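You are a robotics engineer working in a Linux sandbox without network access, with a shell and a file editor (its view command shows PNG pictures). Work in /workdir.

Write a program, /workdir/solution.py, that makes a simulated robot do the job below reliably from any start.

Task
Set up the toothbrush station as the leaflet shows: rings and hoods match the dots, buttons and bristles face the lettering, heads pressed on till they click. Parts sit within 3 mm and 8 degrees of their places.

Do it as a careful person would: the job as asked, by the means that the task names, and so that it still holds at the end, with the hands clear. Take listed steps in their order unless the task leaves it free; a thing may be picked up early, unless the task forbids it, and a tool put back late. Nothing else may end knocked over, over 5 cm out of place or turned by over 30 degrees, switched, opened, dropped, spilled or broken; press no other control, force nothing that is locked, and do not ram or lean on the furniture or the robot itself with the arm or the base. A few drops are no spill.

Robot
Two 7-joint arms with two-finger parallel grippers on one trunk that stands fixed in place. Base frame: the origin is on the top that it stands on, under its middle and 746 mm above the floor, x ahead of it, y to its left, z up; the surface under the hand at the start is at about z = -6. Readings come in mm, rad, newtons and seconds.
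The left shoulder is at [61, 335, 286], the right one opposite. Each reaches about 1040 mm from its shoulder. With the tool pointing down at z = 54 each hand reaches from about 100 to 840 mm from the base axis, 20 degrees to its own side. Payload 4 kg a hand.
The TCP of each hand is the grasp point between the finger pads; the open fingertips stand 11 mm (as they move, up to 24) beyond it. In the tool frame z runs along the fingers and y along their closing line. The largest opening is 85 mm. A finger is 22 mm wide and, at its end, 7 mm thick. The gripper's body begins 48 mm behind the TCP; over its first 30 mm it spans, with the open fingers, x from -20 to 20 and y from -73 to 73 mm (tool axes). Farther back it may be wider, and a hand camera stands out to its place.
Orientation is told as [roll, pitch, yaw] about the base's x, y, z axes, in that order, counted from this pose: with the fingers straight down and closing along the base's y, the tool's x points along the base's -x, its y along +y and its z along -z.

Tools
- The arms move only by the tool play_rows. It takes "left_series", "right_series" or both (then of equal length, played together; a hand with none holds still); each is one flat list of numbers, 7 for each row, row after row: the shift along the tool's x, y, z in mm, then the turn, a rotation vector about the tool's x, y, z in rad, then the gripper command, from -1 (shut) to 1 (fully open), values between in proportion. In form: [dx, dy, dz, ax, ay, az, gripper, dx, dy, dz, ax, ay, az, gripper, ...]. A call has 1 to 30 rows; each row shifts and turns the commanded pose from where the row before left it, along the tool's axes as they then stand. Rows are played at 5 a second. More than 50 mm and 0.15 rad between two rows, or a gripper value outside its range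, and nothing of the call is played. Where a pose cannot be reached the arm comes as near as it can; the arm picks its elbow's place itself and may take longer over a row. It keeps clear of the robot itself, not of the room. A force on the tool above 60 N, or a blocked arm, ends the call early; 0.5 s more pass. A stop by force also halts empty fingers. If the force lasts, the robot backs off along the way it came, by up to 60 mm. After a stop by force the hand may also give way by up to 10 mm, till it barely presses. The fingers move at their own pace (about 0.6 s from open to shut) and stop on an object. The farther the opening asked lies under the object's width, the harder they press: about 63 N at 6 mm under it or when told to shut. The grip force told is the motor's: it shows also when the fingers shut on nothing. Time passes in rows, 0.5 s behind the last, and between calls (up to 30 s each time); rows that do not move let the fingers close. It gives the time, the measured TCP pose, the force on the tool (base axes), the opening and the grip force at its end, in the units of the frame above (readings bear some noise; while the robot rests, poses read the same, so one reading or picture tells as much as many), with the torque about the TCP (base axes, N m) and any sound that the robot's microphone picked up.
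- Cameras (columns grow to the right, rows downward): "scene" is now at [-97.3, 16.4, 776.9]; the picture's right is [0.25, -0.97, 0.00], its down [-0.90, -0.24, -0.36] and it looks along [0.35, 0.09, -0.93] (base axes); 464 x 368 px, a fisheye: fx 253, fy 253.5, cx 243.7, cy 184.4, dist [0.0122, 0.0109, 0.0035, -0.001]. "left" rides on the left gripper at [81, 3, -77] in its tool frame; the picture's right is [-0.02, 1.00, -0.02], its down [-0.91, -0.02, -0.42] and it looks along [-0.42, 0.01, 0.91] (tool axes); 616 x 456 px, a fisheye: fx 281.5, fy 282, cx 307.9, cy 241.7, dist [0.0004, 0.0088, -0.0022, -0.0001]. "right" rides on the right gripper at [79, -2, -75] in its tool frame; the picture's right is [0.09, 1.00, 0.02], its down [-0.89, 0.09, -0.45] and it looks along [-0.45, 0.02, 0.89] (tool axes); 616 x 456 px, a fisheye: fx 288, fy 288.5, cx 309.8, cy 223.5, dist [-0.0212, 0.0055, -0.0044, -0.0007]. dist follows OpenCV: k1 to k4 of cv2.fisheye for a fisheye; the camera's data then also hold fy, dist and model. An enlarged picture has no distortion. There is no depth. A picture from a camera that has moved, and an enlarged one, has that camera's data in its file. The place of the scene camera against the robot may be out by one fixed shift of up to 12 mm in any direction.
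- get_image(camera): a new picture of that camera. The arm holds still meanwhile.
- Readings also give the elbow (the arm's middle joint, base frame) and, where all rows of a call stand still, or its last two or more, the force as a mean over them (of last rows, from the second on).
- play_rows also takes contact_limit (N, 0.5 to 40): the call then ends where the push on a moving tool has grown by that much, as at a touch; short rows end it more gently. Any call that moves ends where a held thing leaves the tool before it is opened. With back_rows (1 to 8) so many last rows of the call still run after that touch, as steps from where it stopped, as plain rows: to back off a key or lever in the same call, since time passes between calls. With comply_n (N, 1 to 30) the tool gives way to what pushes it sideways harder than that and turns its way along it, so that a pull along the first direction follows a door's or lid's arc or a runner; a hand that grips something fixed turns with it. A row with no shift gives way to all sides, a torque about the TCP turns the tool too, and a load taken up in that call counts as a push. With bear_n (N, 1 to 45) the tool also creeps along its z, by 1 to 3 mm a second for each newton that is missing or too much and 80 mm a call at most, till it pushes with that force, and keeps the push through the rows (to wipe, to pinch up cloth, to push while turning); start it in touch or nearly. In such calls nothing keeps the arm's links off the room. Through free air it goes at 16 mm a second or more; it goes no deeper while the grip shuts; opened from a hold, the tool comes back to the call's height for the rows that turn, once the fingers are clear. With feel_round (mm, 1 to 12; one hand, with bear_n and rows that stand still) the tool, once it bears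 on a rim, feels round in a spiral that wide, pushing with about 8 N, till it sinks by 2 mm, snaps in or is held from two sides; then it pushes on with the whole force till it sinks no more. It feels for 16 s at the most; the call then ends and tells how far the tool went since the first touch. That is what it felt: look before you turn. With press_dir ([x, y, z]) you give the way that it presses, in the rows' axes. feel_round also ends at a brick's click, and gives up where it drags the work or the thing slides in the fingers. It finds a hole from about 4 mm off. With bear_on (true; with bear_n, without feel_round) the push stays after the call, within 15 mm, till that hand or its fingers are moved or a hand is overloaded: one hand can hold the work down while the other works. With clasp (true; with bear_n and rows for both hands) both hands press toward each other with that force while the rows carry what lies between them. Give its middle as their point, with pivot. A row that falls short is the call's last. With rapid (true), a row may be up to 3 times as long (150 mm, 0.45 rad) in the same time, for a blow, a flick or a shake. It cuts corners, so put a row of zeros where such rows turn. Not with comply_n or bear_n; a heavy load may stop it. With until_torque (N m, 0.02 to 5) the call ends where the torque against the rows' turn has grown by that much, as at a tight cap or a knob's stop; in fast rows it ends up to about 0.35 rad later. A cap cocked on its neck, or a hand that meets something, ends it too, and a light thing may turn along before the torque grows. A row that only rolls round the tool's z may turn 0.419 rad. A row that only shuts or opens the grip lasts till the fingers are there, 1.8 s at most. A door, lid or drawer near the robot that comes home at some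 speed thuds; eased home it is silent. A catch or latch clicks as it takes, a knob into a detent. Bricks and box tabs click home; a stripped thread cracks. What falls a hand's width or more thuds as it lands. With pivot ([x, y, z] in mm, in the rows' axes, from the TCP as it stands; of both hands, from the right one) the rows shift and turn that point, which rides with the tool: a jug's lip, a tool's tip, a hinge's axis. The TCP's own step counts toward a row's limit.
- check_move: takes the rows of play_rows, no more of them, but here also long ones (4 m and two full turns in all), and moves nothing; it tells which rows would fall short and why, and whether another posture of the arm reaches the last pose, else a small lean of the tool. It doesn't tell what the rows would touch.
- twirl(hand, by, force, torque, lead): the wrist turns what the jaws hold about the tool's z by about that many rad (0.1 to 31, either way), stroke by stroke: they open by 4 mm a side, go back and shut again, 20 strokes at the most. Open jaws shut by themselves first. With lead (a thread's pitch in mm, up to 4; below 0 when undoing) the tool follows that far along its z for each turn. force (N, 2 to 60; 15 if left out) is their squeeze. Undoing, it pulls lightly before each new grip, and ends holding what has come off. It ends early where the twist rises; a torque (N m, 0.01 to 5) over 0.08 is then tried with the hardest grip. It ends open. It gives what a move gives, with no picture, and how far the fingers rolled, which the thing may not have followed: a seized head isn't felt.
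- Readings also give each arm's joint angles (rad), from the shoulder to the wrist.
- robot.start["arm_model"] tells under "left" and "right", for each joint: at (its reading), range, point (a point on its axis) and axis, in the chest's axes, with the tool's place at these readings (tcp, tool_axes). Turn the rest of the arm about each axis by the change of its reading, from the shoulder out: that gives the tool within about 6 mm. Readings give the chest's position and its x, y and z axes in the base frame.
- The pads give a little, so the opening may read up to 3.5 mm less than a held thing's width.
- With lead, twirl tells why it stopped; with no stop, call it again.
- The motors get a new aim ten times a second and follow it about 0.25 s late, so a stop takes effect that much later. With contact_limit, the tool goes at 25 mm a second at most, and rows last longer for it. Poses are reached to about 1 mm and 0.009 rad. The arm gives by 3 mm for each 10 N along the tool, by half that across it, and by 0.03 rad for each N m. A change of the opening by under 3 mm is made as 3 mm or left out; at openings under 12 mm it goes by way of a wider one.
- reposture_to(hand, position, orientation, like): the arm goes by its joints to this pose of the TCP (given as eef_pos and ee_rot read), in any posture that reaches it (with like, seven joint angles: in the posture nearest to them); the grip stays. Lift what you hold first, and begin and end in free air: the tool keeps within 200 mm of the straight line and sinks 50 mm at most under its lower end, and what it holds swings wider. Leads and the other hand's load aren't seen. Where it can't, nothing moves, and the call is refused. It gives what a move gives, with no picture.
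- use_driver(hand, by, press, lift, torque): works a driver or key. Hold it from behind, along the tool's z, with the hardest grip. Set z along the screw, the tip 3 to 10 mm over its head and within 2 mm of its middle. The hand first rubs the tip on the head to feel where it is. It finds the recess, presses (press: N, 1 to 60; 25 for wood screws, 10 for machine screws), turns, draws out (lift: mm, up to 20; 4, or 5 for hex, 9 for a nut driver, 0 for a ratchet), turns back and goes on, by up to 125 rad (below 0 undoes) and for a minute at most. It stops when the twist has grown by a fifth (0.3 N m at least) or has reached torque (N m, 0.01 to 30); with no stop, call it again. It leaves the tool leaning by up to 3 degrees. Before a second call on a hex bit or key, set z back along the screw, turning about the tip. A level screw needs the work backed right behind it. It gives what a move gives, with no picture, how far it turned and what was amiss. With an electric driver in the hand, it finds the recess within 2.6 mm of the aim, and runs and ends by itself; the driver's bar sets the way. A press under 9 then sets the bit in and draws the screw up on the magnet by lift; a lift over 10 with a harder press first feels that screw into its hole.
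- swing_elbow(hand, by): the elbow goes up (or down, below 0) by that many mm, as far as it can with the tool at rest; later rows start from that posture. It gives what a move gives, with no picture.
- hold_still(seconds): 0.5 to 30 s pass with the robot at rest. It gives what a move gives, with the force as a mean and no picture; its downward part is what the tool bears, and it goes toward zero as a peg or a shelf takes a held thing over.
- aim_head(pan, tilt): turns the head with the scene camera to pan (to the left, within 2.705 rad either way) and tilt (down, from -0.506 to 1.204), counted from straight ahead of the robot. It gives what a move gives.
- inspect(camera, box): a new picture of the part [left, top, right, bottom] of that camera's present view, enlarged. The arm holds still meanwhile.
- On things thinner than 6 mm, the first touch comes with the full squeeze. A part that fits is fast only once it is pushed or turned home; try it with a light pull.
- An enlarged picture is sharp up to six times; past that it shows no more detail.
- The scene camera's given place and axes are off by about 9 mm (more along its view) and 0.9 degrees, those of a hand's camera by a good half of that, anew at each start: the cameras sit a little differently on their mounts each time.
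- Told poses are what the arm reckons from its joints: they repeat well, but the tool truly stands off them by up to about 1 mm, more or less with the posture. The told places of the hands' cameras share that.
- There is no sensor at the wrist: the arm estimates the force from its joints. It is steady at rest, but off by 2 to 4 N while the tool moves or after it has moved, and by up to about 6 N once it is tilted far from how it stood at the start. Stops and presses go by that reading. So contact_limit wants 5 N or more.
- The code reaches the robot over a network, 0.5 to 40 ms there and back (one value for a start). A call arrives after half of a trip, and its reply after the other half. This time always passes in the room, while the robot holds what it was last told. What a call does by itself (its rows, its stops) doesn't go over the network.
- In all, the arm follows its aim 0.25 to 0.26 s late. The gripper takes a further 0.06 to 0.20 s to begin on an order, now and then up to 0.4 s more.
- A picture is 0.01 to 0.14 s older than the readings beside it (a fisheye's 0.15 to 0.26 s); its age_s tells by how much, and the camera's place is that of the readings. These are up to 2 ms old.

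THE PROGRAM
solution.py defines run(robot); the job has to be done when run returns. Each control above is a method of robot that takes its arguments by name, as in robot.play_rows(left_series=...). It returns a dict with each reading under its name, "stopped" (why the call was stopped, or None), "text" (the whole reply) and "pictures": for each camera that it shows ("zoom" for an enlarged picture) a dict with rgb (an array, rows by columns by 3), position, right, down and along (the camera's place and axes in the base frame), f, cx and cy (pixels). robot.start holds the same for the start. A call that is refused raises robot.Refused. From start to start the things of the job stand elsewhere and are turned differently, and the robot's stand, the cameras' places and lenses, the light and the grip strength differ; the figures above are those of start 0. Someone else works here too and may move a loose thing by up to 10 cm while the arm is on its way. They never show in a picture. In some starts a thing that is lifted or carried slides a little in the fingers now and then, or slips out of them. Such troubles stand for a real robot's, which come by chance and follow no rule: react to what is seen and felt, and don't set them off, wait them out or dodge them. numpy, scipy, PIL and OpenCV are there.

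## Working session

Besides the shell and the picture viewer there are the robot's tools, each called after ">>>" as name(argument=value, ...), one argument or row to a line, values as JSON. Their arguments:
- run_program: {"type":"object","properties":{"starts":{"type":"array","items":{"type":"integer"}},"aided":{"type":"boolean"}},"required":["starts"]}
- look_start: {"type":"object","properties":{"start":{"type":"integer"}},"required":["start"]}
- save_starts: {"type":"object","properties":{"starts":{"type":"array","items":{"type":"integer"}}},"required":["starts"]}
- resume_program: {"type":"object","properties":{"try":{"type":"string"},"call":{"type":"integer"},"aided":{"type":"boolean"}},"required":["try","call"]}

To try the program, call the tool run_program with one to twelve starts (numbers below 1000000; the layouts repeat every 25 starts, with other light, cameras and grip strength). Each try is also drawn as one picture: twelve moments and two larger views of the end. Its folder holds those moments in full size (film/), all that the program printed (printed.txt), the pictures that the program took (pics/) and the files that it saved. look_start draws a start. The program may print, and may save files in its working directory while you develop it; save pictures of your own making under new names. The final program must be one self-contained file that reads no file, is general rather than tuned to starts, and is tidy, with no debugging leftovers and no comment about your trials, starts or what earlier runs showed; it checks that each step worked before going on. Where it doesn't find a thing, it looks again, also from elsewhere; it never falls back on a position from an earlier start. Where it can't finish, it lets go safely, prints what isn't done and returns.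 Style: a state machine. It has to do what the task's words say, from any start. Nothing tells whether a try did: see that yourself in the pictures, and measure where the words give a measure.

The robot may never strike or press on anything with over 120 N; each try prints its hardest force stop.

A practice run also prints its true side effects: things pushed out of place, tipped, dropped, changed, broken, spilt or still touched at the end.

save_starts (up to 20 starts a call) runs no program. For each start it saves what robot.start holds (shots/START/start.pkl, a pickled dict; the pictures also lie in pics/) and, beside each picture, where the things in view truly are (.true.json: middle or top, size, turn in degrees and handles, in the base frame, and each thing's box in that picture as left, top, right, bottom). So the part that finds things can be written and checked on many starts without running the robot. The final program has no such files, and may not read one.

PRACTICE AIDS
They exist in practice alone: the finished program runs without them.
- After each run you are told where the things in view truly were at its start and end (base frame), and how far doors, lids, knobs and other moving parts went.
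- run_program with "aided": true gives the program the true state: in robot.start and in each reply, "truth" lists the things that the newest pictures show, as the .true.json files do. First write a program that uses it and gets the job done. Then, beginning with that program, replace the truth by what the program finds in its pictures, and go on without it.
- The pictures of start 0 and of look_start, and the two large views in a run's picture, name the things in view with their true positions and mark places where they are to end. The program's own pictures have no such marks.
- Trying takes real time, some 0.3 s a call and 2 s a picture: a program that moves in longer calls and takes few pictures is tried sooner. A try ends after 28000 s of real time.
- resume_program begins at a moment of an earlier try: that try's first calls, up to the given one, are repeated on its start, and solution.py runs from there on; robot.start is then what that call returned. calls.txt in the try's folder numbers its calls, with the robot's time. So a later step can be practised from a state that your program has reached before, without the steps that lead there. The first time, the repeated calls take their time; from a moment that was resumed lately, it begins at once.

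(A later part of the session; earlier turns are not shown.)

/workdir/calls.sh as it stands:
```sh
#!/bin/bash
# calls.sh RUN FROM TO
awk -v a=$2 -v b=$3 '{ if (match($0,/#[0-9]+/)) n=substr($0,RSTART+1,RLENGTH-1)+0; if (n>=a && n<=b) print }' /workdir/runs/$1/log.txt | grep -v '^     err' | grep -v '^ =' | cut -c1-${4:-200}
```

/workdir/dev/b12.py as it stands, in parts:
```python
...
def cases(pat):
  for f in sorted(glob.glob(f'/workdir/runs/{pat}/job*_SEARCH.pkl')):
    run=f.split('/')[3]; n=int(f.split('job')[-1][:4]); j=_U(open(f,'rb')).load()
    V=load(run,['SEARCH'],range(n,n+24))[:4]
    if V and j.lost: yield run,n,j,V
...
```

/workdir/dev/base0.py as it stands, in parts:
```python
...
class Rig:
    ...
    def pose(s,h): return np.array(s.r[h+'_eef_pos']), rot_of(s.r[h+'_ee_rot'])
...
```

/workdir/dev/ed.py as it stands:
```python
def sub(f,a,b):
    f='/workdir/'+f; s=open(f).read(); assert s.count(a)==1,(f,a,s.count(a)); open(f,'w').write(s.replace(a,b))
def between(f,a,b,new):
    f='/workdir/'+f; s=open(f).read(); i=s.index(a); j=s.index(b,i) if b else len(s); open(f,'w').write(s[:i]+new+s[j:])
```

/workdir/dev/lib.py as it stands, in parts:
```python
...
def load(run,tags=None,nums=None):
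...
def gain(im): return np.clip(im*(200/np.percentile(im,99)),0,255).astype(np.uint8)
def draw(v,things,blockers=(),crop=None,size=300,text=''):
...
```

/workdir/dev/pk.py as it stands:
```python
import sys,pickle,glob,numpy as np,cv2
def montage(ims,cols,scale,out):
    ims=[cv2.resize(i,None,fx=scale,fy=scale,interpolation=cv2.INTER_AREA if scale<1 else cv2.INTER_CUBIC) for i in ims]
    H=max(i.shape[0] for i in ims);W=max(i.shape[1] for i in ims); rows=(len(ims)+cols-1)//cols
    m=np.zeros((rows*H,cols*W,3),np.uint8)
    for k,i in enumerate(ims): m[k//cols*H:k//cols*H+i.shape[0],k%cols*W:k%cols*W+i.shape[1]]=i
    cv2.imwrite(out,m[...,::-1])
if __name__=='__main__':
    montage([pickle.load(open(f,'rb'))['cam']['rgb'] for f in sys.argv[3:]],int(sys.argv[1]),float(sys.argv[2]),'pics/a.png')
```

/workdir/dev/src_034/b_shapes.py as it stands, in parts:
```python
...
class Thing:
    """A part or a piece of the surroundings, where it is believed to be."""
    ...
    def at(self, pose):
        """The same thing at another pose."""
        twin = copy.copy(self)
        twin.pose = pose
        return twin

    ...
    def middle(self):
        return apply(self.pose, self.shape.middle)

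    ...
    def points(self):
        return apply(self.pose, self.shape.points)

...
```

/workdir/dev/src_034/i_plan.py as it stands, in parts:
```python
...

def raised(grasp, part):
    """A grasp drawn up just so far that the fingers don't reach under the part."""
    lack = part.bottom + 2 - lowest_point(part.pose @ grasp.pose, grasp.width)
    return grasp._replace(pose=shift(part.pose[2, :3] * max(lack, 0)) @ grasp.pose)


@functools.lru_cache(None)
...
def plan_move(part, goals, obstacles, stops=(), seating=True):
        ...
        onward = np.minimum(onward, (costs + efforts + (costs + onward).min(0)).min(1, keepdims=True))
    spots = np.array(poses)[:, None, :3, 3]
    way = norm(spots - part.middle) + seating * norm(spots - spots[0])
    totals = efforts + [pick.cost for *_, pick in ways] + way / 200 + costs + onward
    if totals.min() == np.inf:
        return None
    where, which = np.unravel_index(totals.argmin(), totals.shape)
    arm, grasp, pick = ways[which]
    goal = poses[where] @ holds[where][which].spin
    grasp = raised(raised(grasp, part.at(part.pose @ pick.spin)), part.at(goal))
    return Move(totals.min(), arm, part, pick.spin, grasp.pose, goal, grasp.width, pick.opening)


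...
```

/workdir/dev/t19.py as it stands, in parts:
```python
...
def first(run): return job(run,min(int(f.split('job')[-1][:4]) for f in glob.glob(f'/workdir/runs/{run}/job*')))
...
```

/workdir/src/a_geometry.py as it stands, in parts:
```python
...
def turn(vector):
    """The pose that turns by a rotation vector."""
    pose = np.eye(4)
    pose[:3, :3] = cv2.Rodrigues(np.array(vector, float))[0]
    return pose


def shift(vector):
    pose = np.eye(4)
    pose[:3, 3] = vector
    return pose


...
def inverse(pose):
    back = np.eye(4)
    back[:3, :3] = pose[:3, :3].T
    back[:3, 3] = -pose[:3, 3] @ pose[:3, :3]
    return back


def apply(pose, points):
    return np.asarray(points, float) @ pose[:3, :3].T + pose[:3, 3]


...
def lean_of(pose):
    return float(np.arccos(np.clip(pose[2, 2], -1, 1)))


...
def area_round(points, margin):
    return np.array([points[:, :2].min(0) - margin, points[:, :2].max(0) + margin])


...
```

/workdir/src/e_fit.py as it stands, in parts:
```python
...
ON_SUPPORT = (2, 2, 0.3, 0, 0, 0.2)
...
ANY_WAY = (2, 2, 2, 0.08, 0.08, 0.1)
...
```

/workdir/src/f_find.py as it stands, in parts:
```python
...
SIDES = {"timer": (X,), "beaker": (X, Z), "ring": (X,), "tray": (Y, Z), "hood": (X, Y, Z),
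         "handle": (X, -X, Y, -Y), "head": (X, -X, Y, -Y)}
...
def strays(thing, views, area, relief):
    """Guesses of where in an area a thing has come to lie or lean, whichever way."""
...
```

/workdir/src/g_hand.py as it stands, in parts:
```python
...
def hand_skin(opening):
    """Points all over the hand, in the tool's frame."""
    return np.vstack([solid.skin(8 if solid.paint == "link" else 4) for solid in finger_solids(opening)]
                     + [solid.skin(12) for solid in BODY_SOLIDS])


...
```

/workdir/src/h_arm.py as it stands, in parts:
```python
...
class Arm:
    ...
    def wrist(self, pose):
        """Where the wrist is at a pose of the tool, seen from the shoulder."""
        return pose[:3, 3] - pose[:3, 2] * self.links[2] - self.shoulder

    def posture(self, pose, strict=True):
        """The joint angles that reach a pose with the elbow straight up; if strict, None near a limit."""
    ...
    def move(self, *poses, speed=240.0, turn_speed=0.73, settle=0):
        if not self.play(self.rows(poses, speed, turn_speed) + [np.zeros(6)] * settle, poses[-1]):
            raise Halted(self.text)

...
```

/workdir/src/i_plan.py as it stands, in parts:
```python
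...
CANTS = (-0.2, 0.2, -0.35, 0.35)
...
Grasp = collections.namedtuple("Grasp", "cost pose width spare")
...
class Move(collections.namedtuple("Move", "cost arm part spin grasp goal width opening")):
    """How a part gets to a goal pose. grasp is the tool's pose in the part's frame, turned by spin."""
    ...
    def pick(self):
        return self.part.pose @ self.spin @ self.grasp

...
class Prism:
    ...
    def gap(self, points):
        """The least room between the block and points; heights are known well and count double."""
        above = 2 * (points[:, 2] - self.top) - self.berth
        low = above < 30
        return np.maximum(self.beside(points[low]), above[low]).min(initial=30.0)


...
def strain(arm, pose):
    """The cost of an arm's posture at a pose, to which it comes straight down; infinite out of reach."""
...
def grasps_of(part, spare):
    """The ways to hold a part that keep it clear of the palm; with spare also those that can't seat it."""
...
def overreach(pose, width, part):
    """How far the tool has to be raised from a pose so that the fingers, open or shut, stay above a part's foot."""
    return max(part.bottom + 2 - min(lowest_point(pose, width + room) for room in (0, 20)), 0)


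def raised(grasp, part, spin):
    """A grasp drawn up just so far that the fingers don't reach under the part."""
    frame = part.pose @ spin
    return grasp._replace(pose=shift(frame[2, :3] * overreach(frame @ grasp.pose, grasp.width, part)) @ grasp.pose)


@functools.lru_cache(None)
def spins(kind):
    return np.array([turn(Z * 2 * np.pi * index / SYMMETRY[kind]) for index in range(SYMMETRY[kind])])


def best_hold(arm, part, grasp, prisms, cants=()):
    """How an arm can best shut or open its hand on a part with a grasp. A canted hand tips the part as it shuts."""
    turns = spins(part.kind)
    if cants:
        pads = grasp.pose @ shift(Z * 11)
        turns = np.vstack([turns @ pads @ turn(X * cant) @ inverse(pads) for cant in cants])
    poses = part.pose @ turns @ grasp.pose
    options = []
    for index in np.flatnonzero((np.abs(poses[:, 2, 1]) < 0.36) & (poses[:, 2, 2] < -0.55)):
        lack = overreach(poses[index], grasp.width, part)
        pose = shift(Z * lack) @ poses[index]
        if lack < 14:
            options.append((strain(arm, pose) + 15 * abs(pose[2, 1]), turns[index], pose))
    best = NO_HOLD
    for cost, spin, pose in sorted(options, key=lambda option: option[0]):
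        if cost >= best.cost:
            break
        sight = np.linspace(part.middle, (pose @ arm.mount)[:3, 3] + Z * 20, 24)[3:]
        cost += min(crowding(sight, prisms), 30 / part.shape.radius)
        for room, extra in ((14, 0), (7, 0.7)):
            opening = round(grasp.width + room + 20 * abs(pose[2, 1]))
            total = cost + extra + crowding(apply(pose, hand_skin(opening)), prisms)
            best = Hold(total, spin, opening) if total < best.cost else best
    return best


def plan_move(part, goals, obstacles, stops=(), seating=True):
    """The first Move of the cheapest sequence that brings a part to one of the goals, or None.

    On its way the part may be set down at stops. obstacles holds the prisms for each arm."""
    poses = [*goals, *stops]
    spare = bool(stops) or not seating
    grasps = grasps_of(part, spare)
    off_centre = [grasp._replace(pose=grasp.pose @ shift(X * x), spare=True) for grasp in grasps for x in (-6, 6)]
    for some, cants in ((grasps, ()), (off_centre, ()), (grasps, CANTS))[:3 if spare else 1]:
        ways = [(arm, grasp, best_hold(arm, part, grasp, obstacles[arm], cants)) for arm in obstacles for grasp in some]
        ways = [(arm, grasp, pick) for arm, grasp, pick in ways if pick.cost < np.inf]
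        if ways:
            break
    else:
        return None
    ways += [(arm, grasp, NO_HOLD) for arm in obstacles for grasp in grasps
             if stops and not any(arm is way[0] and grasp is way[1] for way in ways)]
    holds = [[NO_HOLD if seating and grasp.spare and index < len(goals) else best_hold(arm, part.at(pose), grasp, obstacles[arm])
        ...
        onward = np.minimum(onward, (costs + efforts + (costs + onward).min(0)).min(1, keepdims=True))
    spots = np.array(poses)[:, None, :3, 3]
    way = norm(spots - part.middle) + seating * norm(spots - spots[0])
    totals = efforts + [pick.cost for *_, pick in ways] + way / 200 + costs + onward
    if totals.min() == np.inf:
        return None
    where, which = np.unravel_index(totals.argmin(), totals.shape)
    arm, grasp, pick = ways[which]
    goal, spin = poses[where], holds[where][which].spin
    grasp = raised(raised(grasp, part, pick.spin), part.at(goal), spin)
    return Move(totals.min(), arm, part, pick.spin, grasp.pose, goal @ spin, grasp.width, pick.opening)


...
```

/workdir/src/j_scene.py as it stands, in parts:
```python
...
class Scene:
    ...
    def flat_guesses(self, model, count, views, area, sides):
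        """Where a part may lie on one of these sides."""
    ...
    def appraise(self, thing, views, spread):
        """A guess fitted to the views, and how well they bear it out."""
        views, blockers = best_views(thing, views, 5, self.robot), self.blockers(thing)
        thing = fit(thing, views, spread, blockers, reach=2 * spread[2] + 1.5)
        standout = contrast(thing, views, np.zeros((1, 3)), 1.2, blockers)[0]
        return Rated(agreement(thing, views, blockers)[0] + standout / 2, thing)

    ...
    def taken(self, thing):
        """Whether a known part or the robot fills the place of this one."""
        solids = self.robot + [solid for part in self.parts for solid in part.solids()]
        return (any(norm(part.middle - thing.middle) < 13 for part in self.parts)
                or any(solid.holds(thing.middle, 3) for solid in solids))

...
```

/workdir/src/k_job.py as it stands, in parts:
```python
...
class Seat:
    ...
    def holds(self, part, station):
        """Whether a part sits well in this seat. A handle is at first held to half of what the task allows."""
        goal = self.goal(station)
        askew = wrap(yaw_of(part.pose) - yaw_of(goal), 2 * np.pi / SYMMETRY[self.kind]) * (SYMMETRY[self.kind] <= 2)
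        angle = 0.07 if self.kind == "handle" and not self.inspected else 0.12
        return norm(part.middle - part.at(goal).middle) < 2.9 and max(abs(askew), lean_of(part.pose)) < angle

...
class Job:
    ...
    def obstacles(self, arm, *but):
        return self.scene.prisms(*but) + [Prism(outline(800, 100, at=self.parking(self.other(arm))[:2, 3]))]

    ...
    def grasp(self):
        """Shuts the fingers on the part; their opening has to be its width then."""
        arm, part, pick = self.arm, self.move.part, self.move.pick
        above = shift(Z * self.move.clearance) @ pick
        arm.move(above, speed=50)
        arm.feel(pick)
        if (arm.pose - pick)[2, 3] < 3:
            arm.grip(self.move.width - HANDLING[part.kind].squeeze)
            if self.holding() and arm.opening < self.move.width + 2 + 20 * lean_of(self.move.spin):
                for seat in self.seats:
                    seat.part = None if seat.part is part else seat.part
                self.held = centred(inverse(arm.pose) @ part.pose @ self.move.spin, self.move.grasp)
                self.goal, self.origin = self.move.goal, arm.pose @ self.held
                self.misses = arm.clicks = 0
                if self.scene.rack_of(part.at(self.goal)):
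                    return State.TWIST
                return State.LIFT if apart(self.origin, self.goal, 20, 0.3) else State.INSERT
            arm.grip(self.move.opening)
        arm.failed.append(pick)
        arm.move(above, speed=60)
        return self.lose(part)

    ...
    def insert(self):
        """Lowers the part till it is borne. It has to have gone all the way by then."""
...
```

```bash
cd /workdir; python rep.py 035
```

```text
## 035_start25
missing handle None [([185, 245, 83], 0)]; insert>AIM#158x5; approach>CHOOSE#299; grasp>SEARCH#491; found handle (204 243 0 | 84/0) t 0; found handle (210 301 0 | -114/0) t 0
SLIP carry#914; found head (356 -423 12 | 162/92); DET#959 head r19; DET#1032 head r29; verify>SEARCH#1050; found head (506 -234 2 | -168/92); DET#1064 head r38; DET#1082 head l26
SLIP carry#1156; found blue hood (435 -90 5 | 136/89) t 90; DET#1227 blue hood l23; insert>AIM#1266x5; wall 1777 cpu 279
## 035_start27
verify>INSPECT#596; wall 939 cpu 111
## 035_start28
verify>INSPECT#139; BAD tray[-1 3 -0] -4/0; inspect>SEARCH#145; found tray (226 -21 29 | -99/95) ERR [ 1 -0 -6] -0 tilt 11; approach>SEARCH#161; found beaker (318 174 -2 | 0/0) t 0; DET#626 head r22; wall 997 cpu 133
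## 035_start30
DET#759 blue hood r24; approach>CHOOSE#765; DET#765 blue hood r24; wall 1045 cpu 125
```

```bash
cd /workdir && cat seg.sh; ./seg.sh 035_start28 112 152 200; grep -n "tray" runs/035_start28/log.txt | tail -5 | cut -c1-200; ./seg.sh 035_start25 135 200 200
```

```text
#!/bin/bash
# seg.sh RUN FROM TO: state-level log
awk -v a=$2 -v b=$3 '{ if (match($0,/#[0-9]+/)) n=substr($0,RSTART+1,RLENGTH-1)+0; if (n>=a && n<=b) print }' /workdir/runs/$1/log.txt | grep -E '^( \*|==|!!|   look)|REFUSED' | sed -E 's/([0-9]\.[0-9])[0-9]+/\1/g; s/ +/ /g; s/^ look (#[0-9]+).*/\1/' | cut -c1-${4:-150} | awk '/^#/{printf "%s ",$0; next}1'
#112 #113  * aim timer foot [-0.1 -0.5 -0.0] rot [-0.2 0.3 0. ] [0.9 0.7] TRUTH-err [ 0.6 -0.6 0.1] -0.0° tilt 0 goal [-0.1 0.3 -0.0]
 * insert timer [ 0.5 -0.0 0.2] RELEASE clicks 0
#118  * track timer True [0.4 0.3 0.0] 0.0° [0.8 0.9 ] TRUTH-err [ 0.2 -0.4 0.1] -0.0° tilt 0
== #118 tray right cost 17.0 tilt 0.5 0.5 w 29.4 47 grasp [ 6.0 0. 44.5] (12.0 -200.1 -2.6 | 70.9° lean 0.0°) cpu 3.8
#123  * track tray True [ 0.1 2.2 -0.0] -0.1° [0.7 0.7] TRUTH-err [ 1.1 1.2 -0.8] -0.3° tilt 0
#125  * track tray True [-0.6 -0.4 0.0] 0.2° [0.7 0.7] TRUTH-err [ 0.5 0.7 -0.7] -0.0° tilt 0
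#133 #134  * aim tray foot [ 9.5 -0.5 10.4] rot [-0.6 3.9 -2.1] [0.6 0.8] TRUTH-err [ -1.7 3.4 -14. ] -3.0° tilt 10 goal [-0.5 0.5 0.7]
 * insert tray [-0.1 0.6 5.5] RELEASE clicks 0
#139  * track tray True [ 0.1 3.0 -0.0] -1.3° [0.7 0.8 ] TRUTH-err [-0.2 2.1 -8.9] -1.6° tilt 11
!! verify -> INSPECT #139 tray []
#143  * inspect timer OK [-0.0 -0.1 0. ] -0.0° lean 0.0° [0.8 0.8] TRUTH-err [-0.1 -1.2 0.1] -0.0° tilt 0
 * inspect tray BAD !! [-1.1 3.1 -0.1] -4.2° lean 0.3° [0.7 0.9] TRUTH-err [-0.8 1.6 -9.7] -4.5° tilt 11
!! inspect -> SEARCH #145 tray ['tray']
#149 #152 278:   look #155 SEARCH tray
280:     err l SEARCH_tray 2 move 1 -0.8 0.0 -0.4 -1.0 -1.0 -1.0
283:     err l SEARCH_tray 3 move 1 0.0 0.5 -0.6 2.0 1.0 -2.0
284:   look #159 SEARCH tray
285:!! found tray (226.6 -21.8 29.3 | -99.0° lean 95.4°)   TRUTH-err [ 1.2 -0.5 -6.2] -0.0° tilt 11
#135  * aim timer foot [-0.4 -0.2 3.4] rot [-0.0 -0.8 -0. ] [0.9 0.8] TRUTH-err [-0.3 -0.1 -0.3] 0.0° tilt 1 goal [ 0.1 -0.1 -0.0]
 * insert timer [0.6 0.4 0.0] RELEASE clicks 0
#140  * track timer True [ 0.0 -0.1 0.1] -0.0° [0.8 0.9] TRUTH-err [-0.7 0.3 -0.7] 0.0° tilt 0
== #140 tray left cost 16.4 tilt 0.4 0.2 w 32.5 53 grasp [ 3.0 0. 49.0] (18.9 -138.1 -6.3 | 103.8° lean 0.0°) cpu 3.3
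#145  * track tray True [ 1.3 -0.1 -0.0] 0.3° [0.7 0.9] TRUTH-err [ 0.3 0.8 -0.8] 0.1° tilt 0
#147  * track tray True [-1.1 -0.3 -0.0] -0.1° [0.6 0.9] TRUTH-err [-0.9 0.5 -0.9] -0.0° tilt 0
#155 #156  * aim tray foot [0. 0. 0.] rot [0. 0. 0.] [0.5 0.8] TRUTH-err [-4.6 0.5 -1.3] 4.9° tilt 20 goal [-0.0 0.0 0.4]
 * insert tray [ 0.5 -0.6 17.6] AIM clicks 0
!! insert -> AIM #158 tray []
#160 #161  * aim tray foot [-0.0 0.1 -0.0] rot [ 1.2 -0.2 0.7] [0.6 0.9 ] TRUTH-err [-4.3 0. -0.6] 2.9° tilt 19 goal [ 0.0 -0.2 0.3]
 * insert tray [ 0.1 -0.0 18.0] AIM clicks 0
!! insert -> AIM #163 tray []
#165 #166  * aim tray foot [ 0.3 -0.5 0.0] rot [1.1 0.6 0.6] [0.6 0.8] TRUTH-err [-4.4 -0.1 -0.5] 1.9° tilt 18 goal [ 0.0 -1.6 0.4]
 * insert tray [-0.3 1.0 18.0] AIM clicks 0
!! insert -> AIM #168 tray []
#170 #171  * aim tray foot [ 0.1 -0.1 0.0] rot [ 0.4 0.0 -0.2] [0.6 0.8] TRUTH-err [-4.8 0.4 -0.8] 2.0° tilt 17 goal [0.2 1.5 0.4]
 * insert tray [ 0.7 0.1 22.0] AIM clicks 0
!! insert -> AIM #173 tray []
#175 #176  * aim tray foot [-1.9 -0.7 0.3] rot [ 0.7 -2.5 1.5] [0.6 0.9] TRUTH-err [-3.6 0. -0.7] 0.0° tilt 15 goal [-0.0 -3.0 0.3]
 * insert tray [ 0.0 2.3 18.8 ] AIM clicks 0
!! insert -> AIM #178 tray []
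#180 #181  * aim tray foot [ 0.9 -1.4 -0.4 ] rot [ 1.5 0.6 -0.3] [0.6 0.9] TRUTH-err [-3.1 -0.6 -0.2] -0.2° tilt 15 goal [0.2 3.1 0.2]
 * insert tray [ 0.8 0.5 22.7] CARRY clicks 0
#187 #188  * aim tray foot [-1.2 0.0 0.2] rot [ 0.5 -2.4 -0.4] [0.6 0.8] TRUTH-err [-1.1 -1.5 0.2] 0.0° tilt 12 goal [-107.8 56.5 -12.3]
 * insert tray [0.3 0.9 3.0] RELEASE clicks 0
#193  * track tray True [ 0.4 2.9 -0.0] 0.7° [0.8 0.9] TRUTH-err [-0.6 -0.1 -0.7] -0.3° tilt 0
== #193 tray right cost 7.9 tilt 0.0 0.0 w 32.5 47 grasp [ 0. 0. 49.4] (150.4 82.9 -6.2 | -29.3° lean 0.1°) cpu 0.2
#198  * track tray True [ 0.2 -0.1 -0.1] 0.2° [0.8 0.9 ] TRUTH-err [-0.3 -0.2 -0.8] -0.1° tilt 0
#200  * track tray True [ 0.1 -0.2 -0.1] -0.1° [0.8 0.8] TRUTH-err [-0.1 -0.5 -0.9] -0.2° tilt 0
```

```bash
cd /workdir && cat dev/show.py | head -20; ./calls.sh 035_start28 125 134 170;  ./calls.sh 035_start25 147 156 170; cd dev; python - <<'E'
from lib import *
ims=[]
for run,ns in(('035_start28',(125,133,134)),('035_start25',(147,155,156))):
    ims.append(np.hstack([cv2.resize(gain(v.raw),(390,390)) for v in load(run,None,ns)]))
cv2.imwrite('/tmp/m.png',np.vstack(ims)[...,::-1])
E
```

```text
from lib import *
a=sys.argv; nums=[int(x) for x in a[4:] if x.isdigit()] or None; tags=[x for x in a[4:] if not x.isdigit()] or None
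montage([label(gain(v.raw),f'{v.number} {v.tag}') for v in load(a[1],tags,nums)],int(a[2]),float(a[3]),'/workdir/pics/a.png')
   look #125 APPROACH tray
 * track tray True [-0.68 -0.41  0.07] 0.2° [0.76 0.71]  TRUTH-err [ 0.5  0.7 -0.7] -0.0° tilt 0
>> GRASP #125
   #126 210.2 play 1  r [15.1, -193.0, 66.2] [-0.203, -0.499, -1.906] F [0.1, -1.4, 1.1] Tz 0.09 o 47.2 0.0 q [1.3, 0.6, -0.0, 2.5, -0.4, 0.6, 0.2]  
   #127 211.7 play 5 {'contact_limit': 8} r [15.2, -193.2, 43.2] [-0.203, -0.501, -1.906] F [-0.1, 0.0, 1.1] Tz 0.02 o 47.2 0.2 q [1.3, 0.6, -0.1, 2.5, -0.4, 0.5, 0.3]  
   #128 213.4 play 1  r [15.2, -193.1, 43.3] [-0.203, -0.501, -1.897] F [0.5, -0.3, 0.9] Tz -0.06 o 31.7 32.6 q [1.3, 0.6, -0.1, 2.5, -0.4, 0.6, 0.3]  
>> LIFT #128
   #129 214.7 play 4  r [15.6, -193.0, 74.0] [-0.203, -0.499, -1.897] F [-1.2, -0.8, -0.2] Tz 0.03 o 31.7 32.9 q [1.3, 0.5, -0.0, 2.5, -0.4, 0.7, 0.2]  
>> CARRY #129
   #131 218.2 play 13  r [242.5, -19.1, 144.4] [0.0, -0.498, -1.73] F [-0.7, -0.7, 0.8] Tz 0.08 o 31.7 32.4 q [1.2, 0.7, 0.2, 1.6, 0.1, 1.4, 0.3]  
>> AIM #131
   #132 219.7 play 5  r [242.3, -20.0, 95.9] [0.0, -0.498, -1.73] F [-0.5, -0.2, 0.3] Tz 0.07 o 31.7 32.9 q [1.2, 0.7, 0.1, 1.6, 0.1, 1.2, 0.3]  
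   look #133 AIM tray
   look #134 AIM tray
 * aim tray foot [ 9.54 -0.58 10.43] rot [-0.63  3.92 -2.13] [0.65 0.83]  TRUTH-err [ -1.7   3.4 -14. ] -3.0° tilt 10 goal [-0.57  0.59  0.74]
>> INSERT #134
   look #147 APPROACH tray
 * track tray True [-1.18 -0.35 -0.05] -0.1° [0.69 0.95]  TRUTH-err [-0.9  0.5 -0.9] -0.0° tilt 0
>> GRASP #147
   #148 296.9 play 1  l [24.0, -139.9, 68.2] [0.349, -0.251, 1.819] F [-1.1, 0.5, -0.4] Tz 0.12 o 53.2 0.1 q [1.4, 0.8, -0.1, 1.6, -0.4, 1.0, 0.1]  
   #149 298.6 play 6 {'contact_limit': 8} l [23.8, -139.8, 41.7] [0.351, -0.253, 1.818] F [-1.6, -0.2, -0.3] Tz -0.02 o 53.2 0.0 q [1.4, 0.9, -0.1, 1.6, -0.4, 1.0, 0.1]  
   #150 300.2 play 1  l [23.7, -139.8, 41.8] [0.351, -0.253, 1.818] F [-1.7, -0.2, -0.2] Tz -0.03 o 36.4 22.5 q [1.4, 0.9, -0.1, 1.6, -0.4, 1.0, 0.1]  
>> LIFT #150
   #151 301.6 play 4  l [24.0, -139.2, 71.5] [0.349, -0.253, 1.819] F [-2.9, 0.2, -2.1] Tz -0.04 o 36.4 22.2 q [1.4, 0.8, -0.1, 1.6, -0.4, 1.0, 0.1]  
>> CARRY #151
   #153 305.5 play 15  l [258.4, 22.1, 235.8] [-0.002, -0.25, 1.517] F [-0.4, -0.8, -2.0] Tz 0.0 o 36.4 23.1 q [1.2, 0.4, 0.1, 1.7, 0.1, 1.3, 0.5]  
>> AIM #153
   #154 307.9 play 9  l [258.2, 22.1, 97.2] [-0.002, -0.25, 1.517] F [0.3, 1.2, -1.5] Tz 0.07 o 36.4 22.8 q [1.2, 0.6, 0.1, 1.9, 0.1, 0.9, 0.5]  
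   look #155 AIM tray
   look #156 AIM tray
 * aim tray foot [0. 0. 0.] rot [0. 0. 0.] [0.58 0.88]  TRUTH-err [-4.6  0.5 -1.3] 4.9° tilt 20 goal [-0.02  0.06  0.43]
>> INSERT #156
```

View /tmp/m.png

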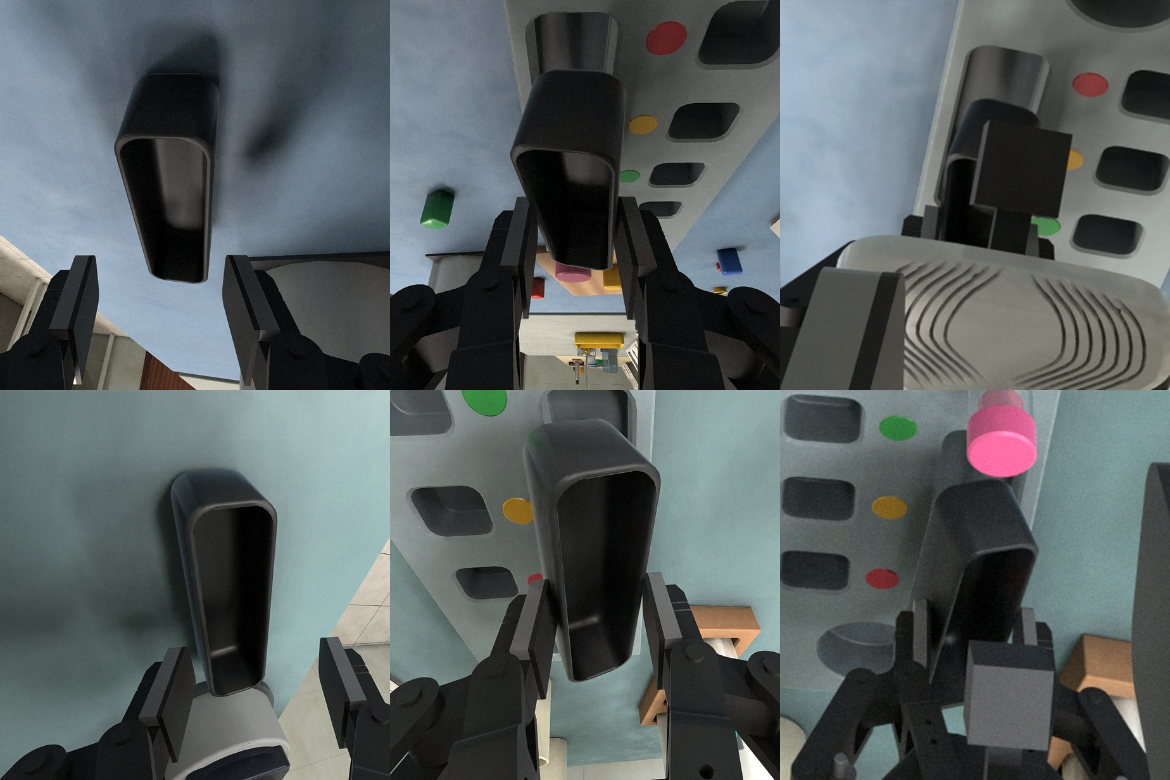

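```bash
cd /workdir/dev && cat why.py; python - <<'E'
import pickle
s=pickle.load(open('/workdir/shots/0/start.pkl','rb')); print(s['arm_model']['left']['range'])
E
python why.py 035_start28:tray 035_start25:tray | cut -c1-900
```

```text
from lib import *
def why(j,p):
    print(p,p.middle,np.degrees(lean_of(p.pose)))
    for arm in j.arms:
        R=[]; O=j.obstacles(arm,p)
        for g in grasps_of(p,True):
            for s in spins(p.kind):
                P=p.pose@s@g.pose
                if abs(P[2,1])<0.36 and P[2,2]<-0.55:
                    P=shift(Z*max(p.bottom+2-lowest_point(P,g.width),0))@P; st=strain(arm,P)
                    if st<np.inf:
                        S=apply(P,hand_skin(round(g.width+7))); G=[o.gap(S) for o in O]; R.append((round(min(G),1),O[np.argmin(G)].centre.round(),round(O[np.argmin(G)].top),round(np.pi-lean_of(P),2)))
        print(' ',arm.name,len(R),*[' '.join(map(str,r))+';' for r in sorted(R,key=lambda r:-r[0])[:3]])
if __name__=='__main__':
  for a in sys.argv[1:]:
    run,name=a.split(':'); f=sorted(glob.glob(f'/workdir/runs/{run}/job*'))[-1]; j=job(run,int(f.split('job')[-1][:4]))
    for p in j.loose():
        if name in str(p).replace(' ',''): why(j,p)
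[[-3.05433, 3.05433], [-2.19911, 2.19911], [-3.05433, 3.05433], [0.03491, 2.53073], [-3.05433, 3.05433], [-2.04204, 2.04204], [-3.05433, 3.05433]]
tray [242.17 -24.49  27.84] 95.44872573800332
  left 0
  right 0
```

```bash
cd /workdir/dev && cat > t28.py <<'E'
from t19 import *
for run in sys.argv[1:]:
    j=first(run); p=[p for p in j.scene.parts if p.kind=='tray'][0]; print(run,p.middle)
    for arm in j.arms:
        O=j.obstacles(arm,p)
        for g in grasps_of(p,False):
            for s in spins(p.kind):
                P=p.pose@s@g.pose
                if P[2,2]<-0.55:
                    S=apply(P,hand_skin(round(g.width+7))); G=[o.gap(S) for o in O]; q=arm.posture(P,False)
                    if min(G)>-8: print(arm.name[0],g.pose[:3,3].round(),'lean %.2f'%(np.pi-lean_of(P)),'cam',P[:2,0].round(1),'gap %.0f'%min(G),O[np.argmin(G)].centre.round(),'strain %.1f'%strain(arm,P),'q',q,'w',arm.wrist(P).round())
E
python t28.py 035_start28 035_start25 | cut -c1-170
```

```text
035_start28 [  12.04 -200.1    13.27]
l [ 0.  0. 46.] lean 0.00 cam [0.3 0.9] gap 24 [  60. -330.] strain inf q [-1.66  0.82  0.    1.53  0.    0.8  -2.9 ] w [ -48. -530.   67.]
l [-3.  0. 46.] lean 0.25 cam [-0.3 -0.9] gap 18 [  60. -330.] strain inf q [-1.62  0.72  0.    1.82 -0.2   0.37  0.46] w [ -22. -455.   57.]
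l [ 3.  0. 46.] lean 0.25 cam [0.3 0.9] gap 30 [ 0. -0.] strain inf q [-1.62  0.72  0.    1.82 -0.2   0.37 -2.68] w [ -22. -455.   57.]
l [-6.  0. 45.] lean 0.50 cam [-0.3 -0.8] gap -7 [-38.   0.] strain inf q [-1.56  0.7   0.    2.07 -2.16  0.19  2.47] w [   3. -384.   28.]
l [ 6.  0. 45.] lean 0.50 cam [0.3 0.8] gap -7 [-38.   0.] strain inf q [-1.56  0.7   0.    2.07 -2.16  0.19 -0.67] w [   3. -384.   28.]
l [-8.  0. 44.] lean 0.65 cam [-0.3 -0.8] gap -6 [-38.   0.] strain inf q [-1.52  0.74  0.    2.2  -2.62  0.47  2.98] w [  16. -346.    2.]
l [ 8.  0. 44.] lean 0.65 cam [0.3 0.8] gap -7 [-38.   0.] strain inf q [-1.52  0.74  0.    2.2  -2.62  0.47 -0.16] w [  16. -346.    2.]
l [-9.  0. 42.] lean 0.80 cam [-0.2 -0.7] gap -4 [-38.   0.] strain inf q [-1.48  0.83  0.    2.3  -2.72  0.79  3.14] w [  28. -312.  -30.]
l [-28.   0.  46.] lean 0.00 cam [0.3 0.9] gap -1 [  60. -330.] strain inf q [-1.67  0.87  0.    1.41  0.    0.86 -2.91] w [ -57. -556.   67.]
l [-28.   0.  46.] lean 0.00 cam [-0.3 -0.9] gap 9 [  60. -330.] strain inf q [-1.65  0.78  0.    1.63 -0.    0.73  0.26] w [ -39. -504.   67.]
l [-31.   0.  46.] lean 0.25 cam [-0.3 -0.9] gap 19 [-38.   0.] strain inf q [-1.6   0.68  0.    1.91 -0.24  0.31  0.53] w [ -13. -428.   57.]
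l [-25.   0.  46.] lean 0.25 cam [0.3 0.9] gap 17 [  60. -330.] strain inf q [-1.64  0.76  0.    1.72 -0.16  0.42 -2.73] w [ -31. -481.   57.]
l [-34.   0.  45.] lean 0.50 cam [-0.3 -0.8] gap -7 [-38.   0.] strain inf q [-1.54  0.68  0.    2.16 -2.33  0.24  2.67] w [  12. -358.   28.]
l [-22.   0.  45.] lean 0.50 cam [0.3 0.8] gap 3 [-38.   0.] strain inf q [-1.59  0.73  0.    1.99 -1.9   0.16 -0.96] w [  -7. -411.   28.]
l [-36.   0.  44.] lean 0.65 cam [-0.3 -0.8] gap -4 [-38.   0.] strain inf q [-1.49  0.73  0.    2.28 -2.65  0.54  3.04] w [  25. -320.    2.]
l [-37.   0.  42.] lean 0.80 cam [-0.2 -0.7] gap -4 [-15.   0.] strain inf q [-1.44  0.83  0.    2.38 -2.71  0.87 -3.1 ] w [  37. -285.  -30.]
l [28.  0. 46.] lean 0.00 cam [0.3 0.9] gap 30 [ 0. -0.] strain inf q [-1.65  0.78  0.    1.63  0.    0.73 -2.88] w [ -39. -504.   67.]
l [25.  0. 46.] lean 0.25 cam [0.3 0.9] gap -4 [  60. -330.] strain inf q [-1.68  0.93  0.    1.32  0.06  1.14 -2.95] w [ -65. -579.   57.]
l [25.  0. 46.] lean 0.25 cam [-0.3 -0.9] gap -4 [  60. -330.] strain inf q [-1.64  0.76  0.    1.72 -0.16  0.42  0.41] w [ -31. -481.   57.]
l [31.  0. 46.] lean 0.25 cam [0.3 0.9] gap 11 [-15.   0.] strain inf q [-1.6   0.68  0.    1.91 -0.24  0.31 -2.62] w [ -13. -428.   57.]
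l [22.  0. 45.] lean 0.50 cam [-0.3 -0.8] gap 3 [-38.   0.] strain inf q [-1.59  0.73  0.    1.99 -1.9   0.16  2.18] w [  -7. -411.   28.]
l [34.  0. 45.] lean 0.50 cam [0.3 0.8] gap -7 [-38.   0.] strain inf q [-1.54  0.68  0.    2.16 -2.33  0.24 -0.47] w [  12. -358.   28.]
l [19.  0. 42.] lean 0.80 cam [-0.2 -0.7] gap -5 [-38.   0.] strain inf q [-1.52  0.83  0.    2.22 -2.72  0.72  3.09] w [  19. -338.  -30.]
r [ 0.  0. 46.] lean 0.00 cam [0.3 0.9] gap 24 [  60. -330.] strain inf q [ 1.93  0.45  0.    2.83 -3.14  0.15 -2.45] w [-48. 130.  67.]
r [-3.  0. 46.] lean 0.25 cam [-0.3 -0.9] gap 18 [  60. -330.] strain inf q [ 1.68  0.49  0.    2.63  0.4   0.27 -3.1 ] w [-22. 205.  57.]
r [ 3.  0. 46.] lean 0.25 cam [0.3 0.9] gap 30 [ 0. -0.] strain inf q [1.68 0.49 0.   2.63 0.4  0.27 0.04] w [-22. 205.  57.]
r [-6.  0. 45.] lean 0.50 cam [-0.3 -0.8] gap -7 [-38.   0.] strain inf q [ 1.56  0.63  0.    2.42  0.28  0.59 -3.09] w [  3. 276.  28.]
r [ 6.  0. 45.] lean 0.50 cam [0.3 0.8] gap -7 [-38.   0.] strain inf q [1.56 0.63 0.   2.42 0.28 0.59 0.05] w [  3. 276.  28.]
r [-8.  0. 44.] lean 0.65 cam [-0.3 -0.8] gap -6 [-38.   0.] strain inf q [ 1.52  0.73  0.    2.3   0.25  0.76 -3.1 ] w [ 16. 314.   2.]
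r [ 8.  0. 44.] lean 0.65 cam [0.3 0.8] gap -7 [-38.   0.] strain inf q [1.52 0.73 0.   2.3  0.25 0.76 0.04] w [ 16. 314.   2.]
r [-9.  0. 42.] lean 0.80 cam [-0.2 -0.7] gap -4 [-38.   0.] strain inf q [ 1.49  0.84  0.    2.19  0.23  0.91 -3.1 ] w [ 28. 348. -30.]
r [-28.   0.  46.] lean 0.00 cam [0.3 0.9] gap -1 [  60. -330.] strain inf q [ 2.08  0.49  0.    2.91 -3.14  0.26 -2.3 ] w [-57. 104.  67.]
r [-28.   0.  46.] lean 0.00 cam [-0.3 -0.9] gap 9 [  60. -330.] strain inf q [1.81 0.44 0.   2.76 3.14 0.06 0.58] w [-39. 156.  67.]
r [-31.   0.  46.] lean 0.25 cam [-0.3 -0.9] gap 19 [-38.   0.] strain inf q [ 1.63  0.5   0.    2.55  0.28  0.34 -3.03] w [-13. 232.  57.]
r [-25.   0.  46.] lean 0.25 cam [0.3 0.9] gap 17 [  60. -330.] strain inf q [ 1.74  0.49  0.    2.7   0.63  0.2  -0.13] w [-31. 179.  57.]
r [-34.   0.  45.] lean 0.50 cam [-0.3 -0.8] gap -7 [-38.   0.] strain inf q [ 1.53  0.64  0.    2.34  0.23  0.66 -3.06] w [ 12. 302.  28.]
r [-22.   0.  45.] lean 0.50 cam [0.3 0.8] gap 3 [-38.   0.] strain inf q [1.6  0.62 0.   2.51 0.35 0.51 0.01] w [ -7. 249.  28.]
r [-36.   0.  44.] lean 0.65 cam [-0.3 -0.8] gap -4 [-38.   0.] strain inf q [ 1.5   0.74  0.    2.22  0.21  0.83 -3.08] w [ 25. 340.   2.]
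r [-37.   0.  42.] lean 0.80 cam [-0.2 -0.7] gap -4 [-15.   0.] strain inf q [ 1.47  0.85  0.    2.1   0.2   0.99 -3.09] w [ 37. 375. -30.]
r [28.  0. 46.] lean 0.00 cam [0.3 0.9] gap 30 [ 0. -0.] strain inf q [ 1.81  0.44  0.    2.76 -3.14  0.06 -2.56] w [-39. 156.  67.]
r [25.  0. 46.] lean 0.25 cam [0.3 0.9] gap -4 [  60. -330.] strain inf q [ 2.25  0.68  0.    3.   -2.81  0.7  -2.4 ] w [-65.  81.  57.]
r [25.  0. 46.] lean 0.25 cam [-0.3 -0.9] gap -4 [  60. -330.] strain inf q [1.74 0.49 0.   2.7  0.63 0.2  3.01] w [-31. 179.  57.]
r [31.  0. 46.] lean 0.25 cam [0.3 0.9] gap 11 [-15.   0.] strain inf q [1.63 0.5  0.   2.55 0.28 0.34 0.11] w [-13. 232.  57.]
r [22.  0. 45.] lean 0.50 cam [-0.3 -0.8] gap 3 [-38.   0.] strain inf q [ 1.6   0.62  0.    2.51  0.35  0.51 -3.13] w [ -7. 249.  28.]
r [34.  0. 45.] lean 0.50 cam [0.3 0.8] gap -7 [-38.   0.] strain inf q [1.53 0.64 0.   2.34 0.23 0.66 0.08] w [ 12. 302.  28.]
r [19.  0. 42.] lean 0.80 cam [-0.2 -0.7] gap -5 [-38.   0.] strain inf q [ 1.51  0.83  0.    2.27  0.27  0.84 -3.13] w [ 19. 322. -30.]
035_start25 [  18.94 -138.06   11.21]
l [ 0.  0. 49.] lean 0.00 cam [-0.2  1. ] gap 7 [-38.   0.] strain inf q [-1.66  0.72  0.    1.76  0.    0.66  2.81] w [ -41. -468.   67.]
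l [ 0.  0. 49.] lean 0.00 cam [ 0.2 -1. ] gap 30 [ 0. -0.] strain inf q [-1.66  0.72  0.    1.76 -0.    0.66 -0.33] w [ -41. -468.   67.]
l [-3.  0. 49.] lean 0.25 cam [-0.2  0.9] gap 7 [  60. -330.] strain inf q [-1.61  0.86  0.    1.47 -0.08  1.05  2.91] w [ -22. -545.   57.]
l [ 3.  0. 49.] lean 0.25 cam [ 0.2 -0.9] gap 7 [  60. -330.] strain inf q [-1.61  0.86  0.    1.47 -0.08  1.05 -0.23] w [ -22. -545.   57.]
l [-31.   0.  49.] lean 0.00 cam [-0.2  1. ] gap 27 [-15.   0.] strain inf q [-1.64  0.77  0.    1.65  0.    0.72  2.83] w [ -34. -498.   67.]
l [-31.   0.  49.] lean 0.00 cam [ 0.2 -1. ] gap 15 [-38.   0.] strain inf q [-1.68  0.68  0.    1.87 -0.    0.6  -0.35] w [ -49. -438.   67.]
l [-28.   0.  49.] lean 0.25 cam [-0.2  0.9] gap 4 [-15.   0.] strain inf q [-1.7   0.68  0.    1.93  0.29  0.31  2.51] w [ -53. -421.   57.]
l [-28.   0.  49.] lean 0.25 cam [ 0.2 -0.9] gap 30 [ 0. -0.] strain inf q [-1.63  0.81  0.    1.59 -0.09  0.98 -0.24] w [ -30. -516.   57.]
l [31.  0. 49.] lean 0.00 cam [ 0.2 -1. ] gap 6 [  60. -330.] strain inf q [-1.64  0.77  0.    1.65 -0.    0.72 -0.31] w [ -34. -498.   67.]
l [28.  0. 49.] lean 0.25 cam [-0.2  0.9] gap 1 [-38.   0.] strain inf q [-1.63  0.81  0.    1.59 -0.09  0.98  2.9 ] w [ -30. -516.   57.]
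l [28.  0. 49.] lean 0.25 cam [ 0.2 -0.9] gap 7 [-38.   0.] strain inf q [-1.7   0.68  0.    1.93  0.29  0.31 -0.63] w [ -53. -421.   57.]
r [ 0.  0. 49.] lean 0.00 cam [-0.2  1. ] gap 7 [-38.   0.] strain inf q [ 1.78  0.44  0.    2.65 -0.    0.05 -0.03] w [-41. 192.  67.]
r [ 0.  0. 49.] lean 0.00 cam [ 0.2 -1. ] gap 30 [ 0. -0.] strain inf q [1.78 0.44 0.   2.65 0.   0.05 3.11] w [-41. 192.  67.]
r [-3.  0. 49.] lean 0.25 cam [-0.2  0.9] gap 7 [  60. -330.] strain inf q [1.76 0.6  0.   2.94 3.12 0.65 3.11] w [-22. 115.  57.]
r [ 3.  0. 49.] lean 0.25 cam [ 0.2 -0.9] gap 7 [  60. -330.] strain inf q [ 1.76  0.6   0.    2.94  3.12  0.65 -0.03] w [-22. 115.  57.]
r [-31.   0.  49.] lean 0.00 cam [-0.2  1. ] gap 27 [-15.   0.] strain inf q [ 1.78  0.44  0.    2.75 -3.14  0.04  3.11] w [-34. 162.  67.]
r [-31.   0.  49.] lean 0.00 cam [ 0.2 -1. ] gap 15 [-38.   0.] strain inf q [1.79 0.45 0.   2.55 0.   0.14 3.12] w [-49. 222.  67.]
r [-28.   0.  49.] lean 0.25 cam [-0.2  0.9] gap 4 [-15.   0.] strain inf q [ 1.79  0.5   0.    2.5  -0.02  0.38 -0.01] w [-53. 239.  57.]
r [-28.   0.  49.] lean 0.25 cam [ 0.2 -0.9] gap 30 [ 0. -0.] strain inf q [ 1.77  0.52  0.    2.82  3.12  0.45 -0.02] w [-30. 144.  57.]
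r [31.  0. 49.] lean 0.00 cam [ 0.2 -1. ] gap 6 [  60. -330.] strain inf q [ 1.78  0.44  0.    2.75  3.14  0.04 -0.03] w [-34. 162.  67.]
r [28.  0. 49.] lean 0.25 cam [-0.2  0.9] gap 1 [-38.   0.] strain inf q [1.77 0.52 0.   2.82 3.12 0.45 3.12] w [-30. 144.  57.]
r [28.  0. 49.] lean 0.25 cam [ 0.2 -0.9] gap 7 [-38.   0.] strain inf q [ 1.79  0.5   0.    2.5  -0.02  0.38  3.13] w [-53. 239.  57.]
```

```bash
cd /workdir && python - <<'E'
import sys; sys.path.insert(0,'dev')
from ed import *
f='src/i_plan.py'
between(f,'def raised','@functools.lru_cache(None)\ndef spins','''def raised(grasp, part):
    """A grasp drawn up just so far that the fingers don't reach under the part."""
    return grasp._replace(pose=shift(part.pose[2, :3] * overreach(part.pose @ grasp.pose, grasp.width, part)) @ grasp.pose)


''')
sub(f,'''def best_hold(arm, part, grasp, prisms, cants=()):
    """How an arm can best shut or open its hand on a part with a grasp. A canted hand tips the part as it shuts."""
    turns = spins(part.kind)
    if cants:
        pads = grasp.pose @ shift(Z * 11)
        turns = np.vstack([turns @ pads @ turn(X * cant) @ inverse(pads) for cant in cants])
''','''def best_hold(arm, part, grasp, prisms):
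    """How an arm can best shut or open its hand on a part with a grasp."""
    turns = spins(part.kind)
''')
sub(f,'''    for some, cants in ((grasps, ()), (off_centre, ()), (grasps, CANTS))[:3 if spare else 1]:
        ways = [(arm, grasp, best_hold(arm, part, grasp, obstacles[arm], cants)) for arm in obstacles for grasp in some]''','''    canted = [Grasp(grasp.cost, grasp.pose @ shift(Z * 11) @ turn(X * cant) @ shift(Z * -11), grasp.width + 8 * abs(cant), True)
              for grasp in grasps for cant in CANTS]
    for some in (grasps, off_centre, canted)[:3 if spare else 1]:
        ways = [(arm, grasp, best_hold(arm, part, grasp, obstacles[arm])) for arm in obstacles for grasp in some]''')
sub(f,'''    goal, spin = poses[where], holds[where][which].spin
    grasp = raised(raised(grasp, part, pick.spin), part.at(goal), spin)
    return Move(totals.min(), arm, part, pick.spin, grasp.pose, goal @ spin, grasp.width, pick.opening)''','''    goal = poses[where] @ holds[where][which].spin
    grasp = raised(raised(grasp, part.at(part.pose @ pick.spin)), part.at(goal))
    return Move(totals.min(), arm, part, pick.spin, grasp.pose, goal, grasp.width, pick.opening)''')
sub('src/k_job.py','self.move.width + 2 + 20 * lean_of(self.move.spin)','self.move.width + 2 + 18 * abs(pick[2, 1])')
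E
cd dev; python t19.py 035_start28 035_start25 | cut -c1-200; python - <<'E'
from b12 import *
for run,n,j,V in cases('035_start28'):
    if n!=145: continue
    p=j.lost[-1]; S=j.scene; print([t for t in V[0].truth if 'tray' in t['name']]); area=area_round(p.middle[None]*(1,1,0),170); m=Thing(p.kind,p.scale,np.eye(4),p.colour)
    A=sorted([S.appraise(g,V,ON_SUPPORT) for g in S.flat_guesses(m,1,V,area,(-Z,*SIDES[p.kind]))],key=lambda e:-e[0])
    B=sorted([S.appraise(g,V,ANY_WAY) for g in strays(m,V,area,S.relief) if not S.taken(g)],key=lambda e:-e[0])
    for R in A,B: print([(round(r,2),t.middle.round().tolist(),round(np.degrees(lean_of(t.pose)))) for r,t in R[:5]])
    t=max(A+B,key=lambda e:e[0])[1]; mid=shift(t.shape.middle)
    C=[S.appraise(t.at(t.pose@mid@turn(X*a)@inverse(mid)),V,ANY_WAY) for a in np.arange(16)*np.pi/8]
    print([(round(r,2),round(np.degrees(lean_of(t.pose)))) for r,t in C]); c=max(C,key=lambda e:e[0])[1]
    cv2.imwrite('/tmp/m.png',np.vstack([np.hstack([draw(v,[x],[],t.points(),290) for v in V]) for x in(t,c)])[...,::-1])
E
```

```text
035_start28
timer:l4/0.0,0.0[1s] DET-tray:r20/0.5,0.5[6s](150 100 -3 0° lean 0) tray:r4/0.0,0.0 beaker:l4/0.0,0.0[1s] beaker:r5/0.2,0.2 TW-handle:l3/0.0,0.0[1s] TW-handle:l5/0.3,0.3 TW-handle:l5/0.0,0.0 handle:l5
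035_start25
timer:r3/0.0,0.0 DET-tray:l23/0.4,0.4[4s](150 80 -6 -60° lean 0) tray:r3/0.0,0.0 beaker:l4/0.0,0.0[1s] beaker:l3/0.0,0.0 TW-handle:l9/0.8,0.8 TW-handle:r3/0.0,0.0 TW-handle:l9/0.8,0.8 handle:r4/0.0,0.
[{'name': 'floss tray', 'centre': [241.0, -24.0, 34.0], 'size': [102.0, 30.0, 32.0], 'yaw': -99.0, 'tilt': 11, 'foot_top_z': [9.0, 59.0]}]
[(np.float64(0.8), [243.0, -27.0, 43.0], 88), (np.float64(0.72), [242.0, -38.0, 43.0], 88), (np.float64(0.69), [243.0, -21.0, 45.0], 0), (np.float64(0.67), [246.0, -9.0, 43.0], 88), (np.float64(0.66), [246.0, -9.0, 43.0], 88)]
[(np.float64(1.08), [242.0, -24.0, 28.0], 95), (np.float64(0.99), [243.0, -27.0, 34.0], 87), (np.float64(0.98), [243.0, -24.0, 33.0], 87), (np.float64(0.97), [243.0, -24.0, 32.0], 90), (np.float64(0.95), [240.0, -32.0, 28.0], 101)]
[(np.float64(1.04), 95), (np.float64(0.69), 80), (np.float64(0.63), 52), (np.float64(0.71), 35), (np.float64(0.83), 11), (np.float64(0.81), 12), (np.float64(0.54), 46), (np.float64(0.59), 69), (np.float64(0.87), 84), (np.float64(0.85), 109), (np.float64(0.59), 131), (np.float64(0.71), 152), (np.float64(0.69), 171), (np.float64(0.61), 162), (np.float64(0.61), 140), (np.float64(0.61), 114)]
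```

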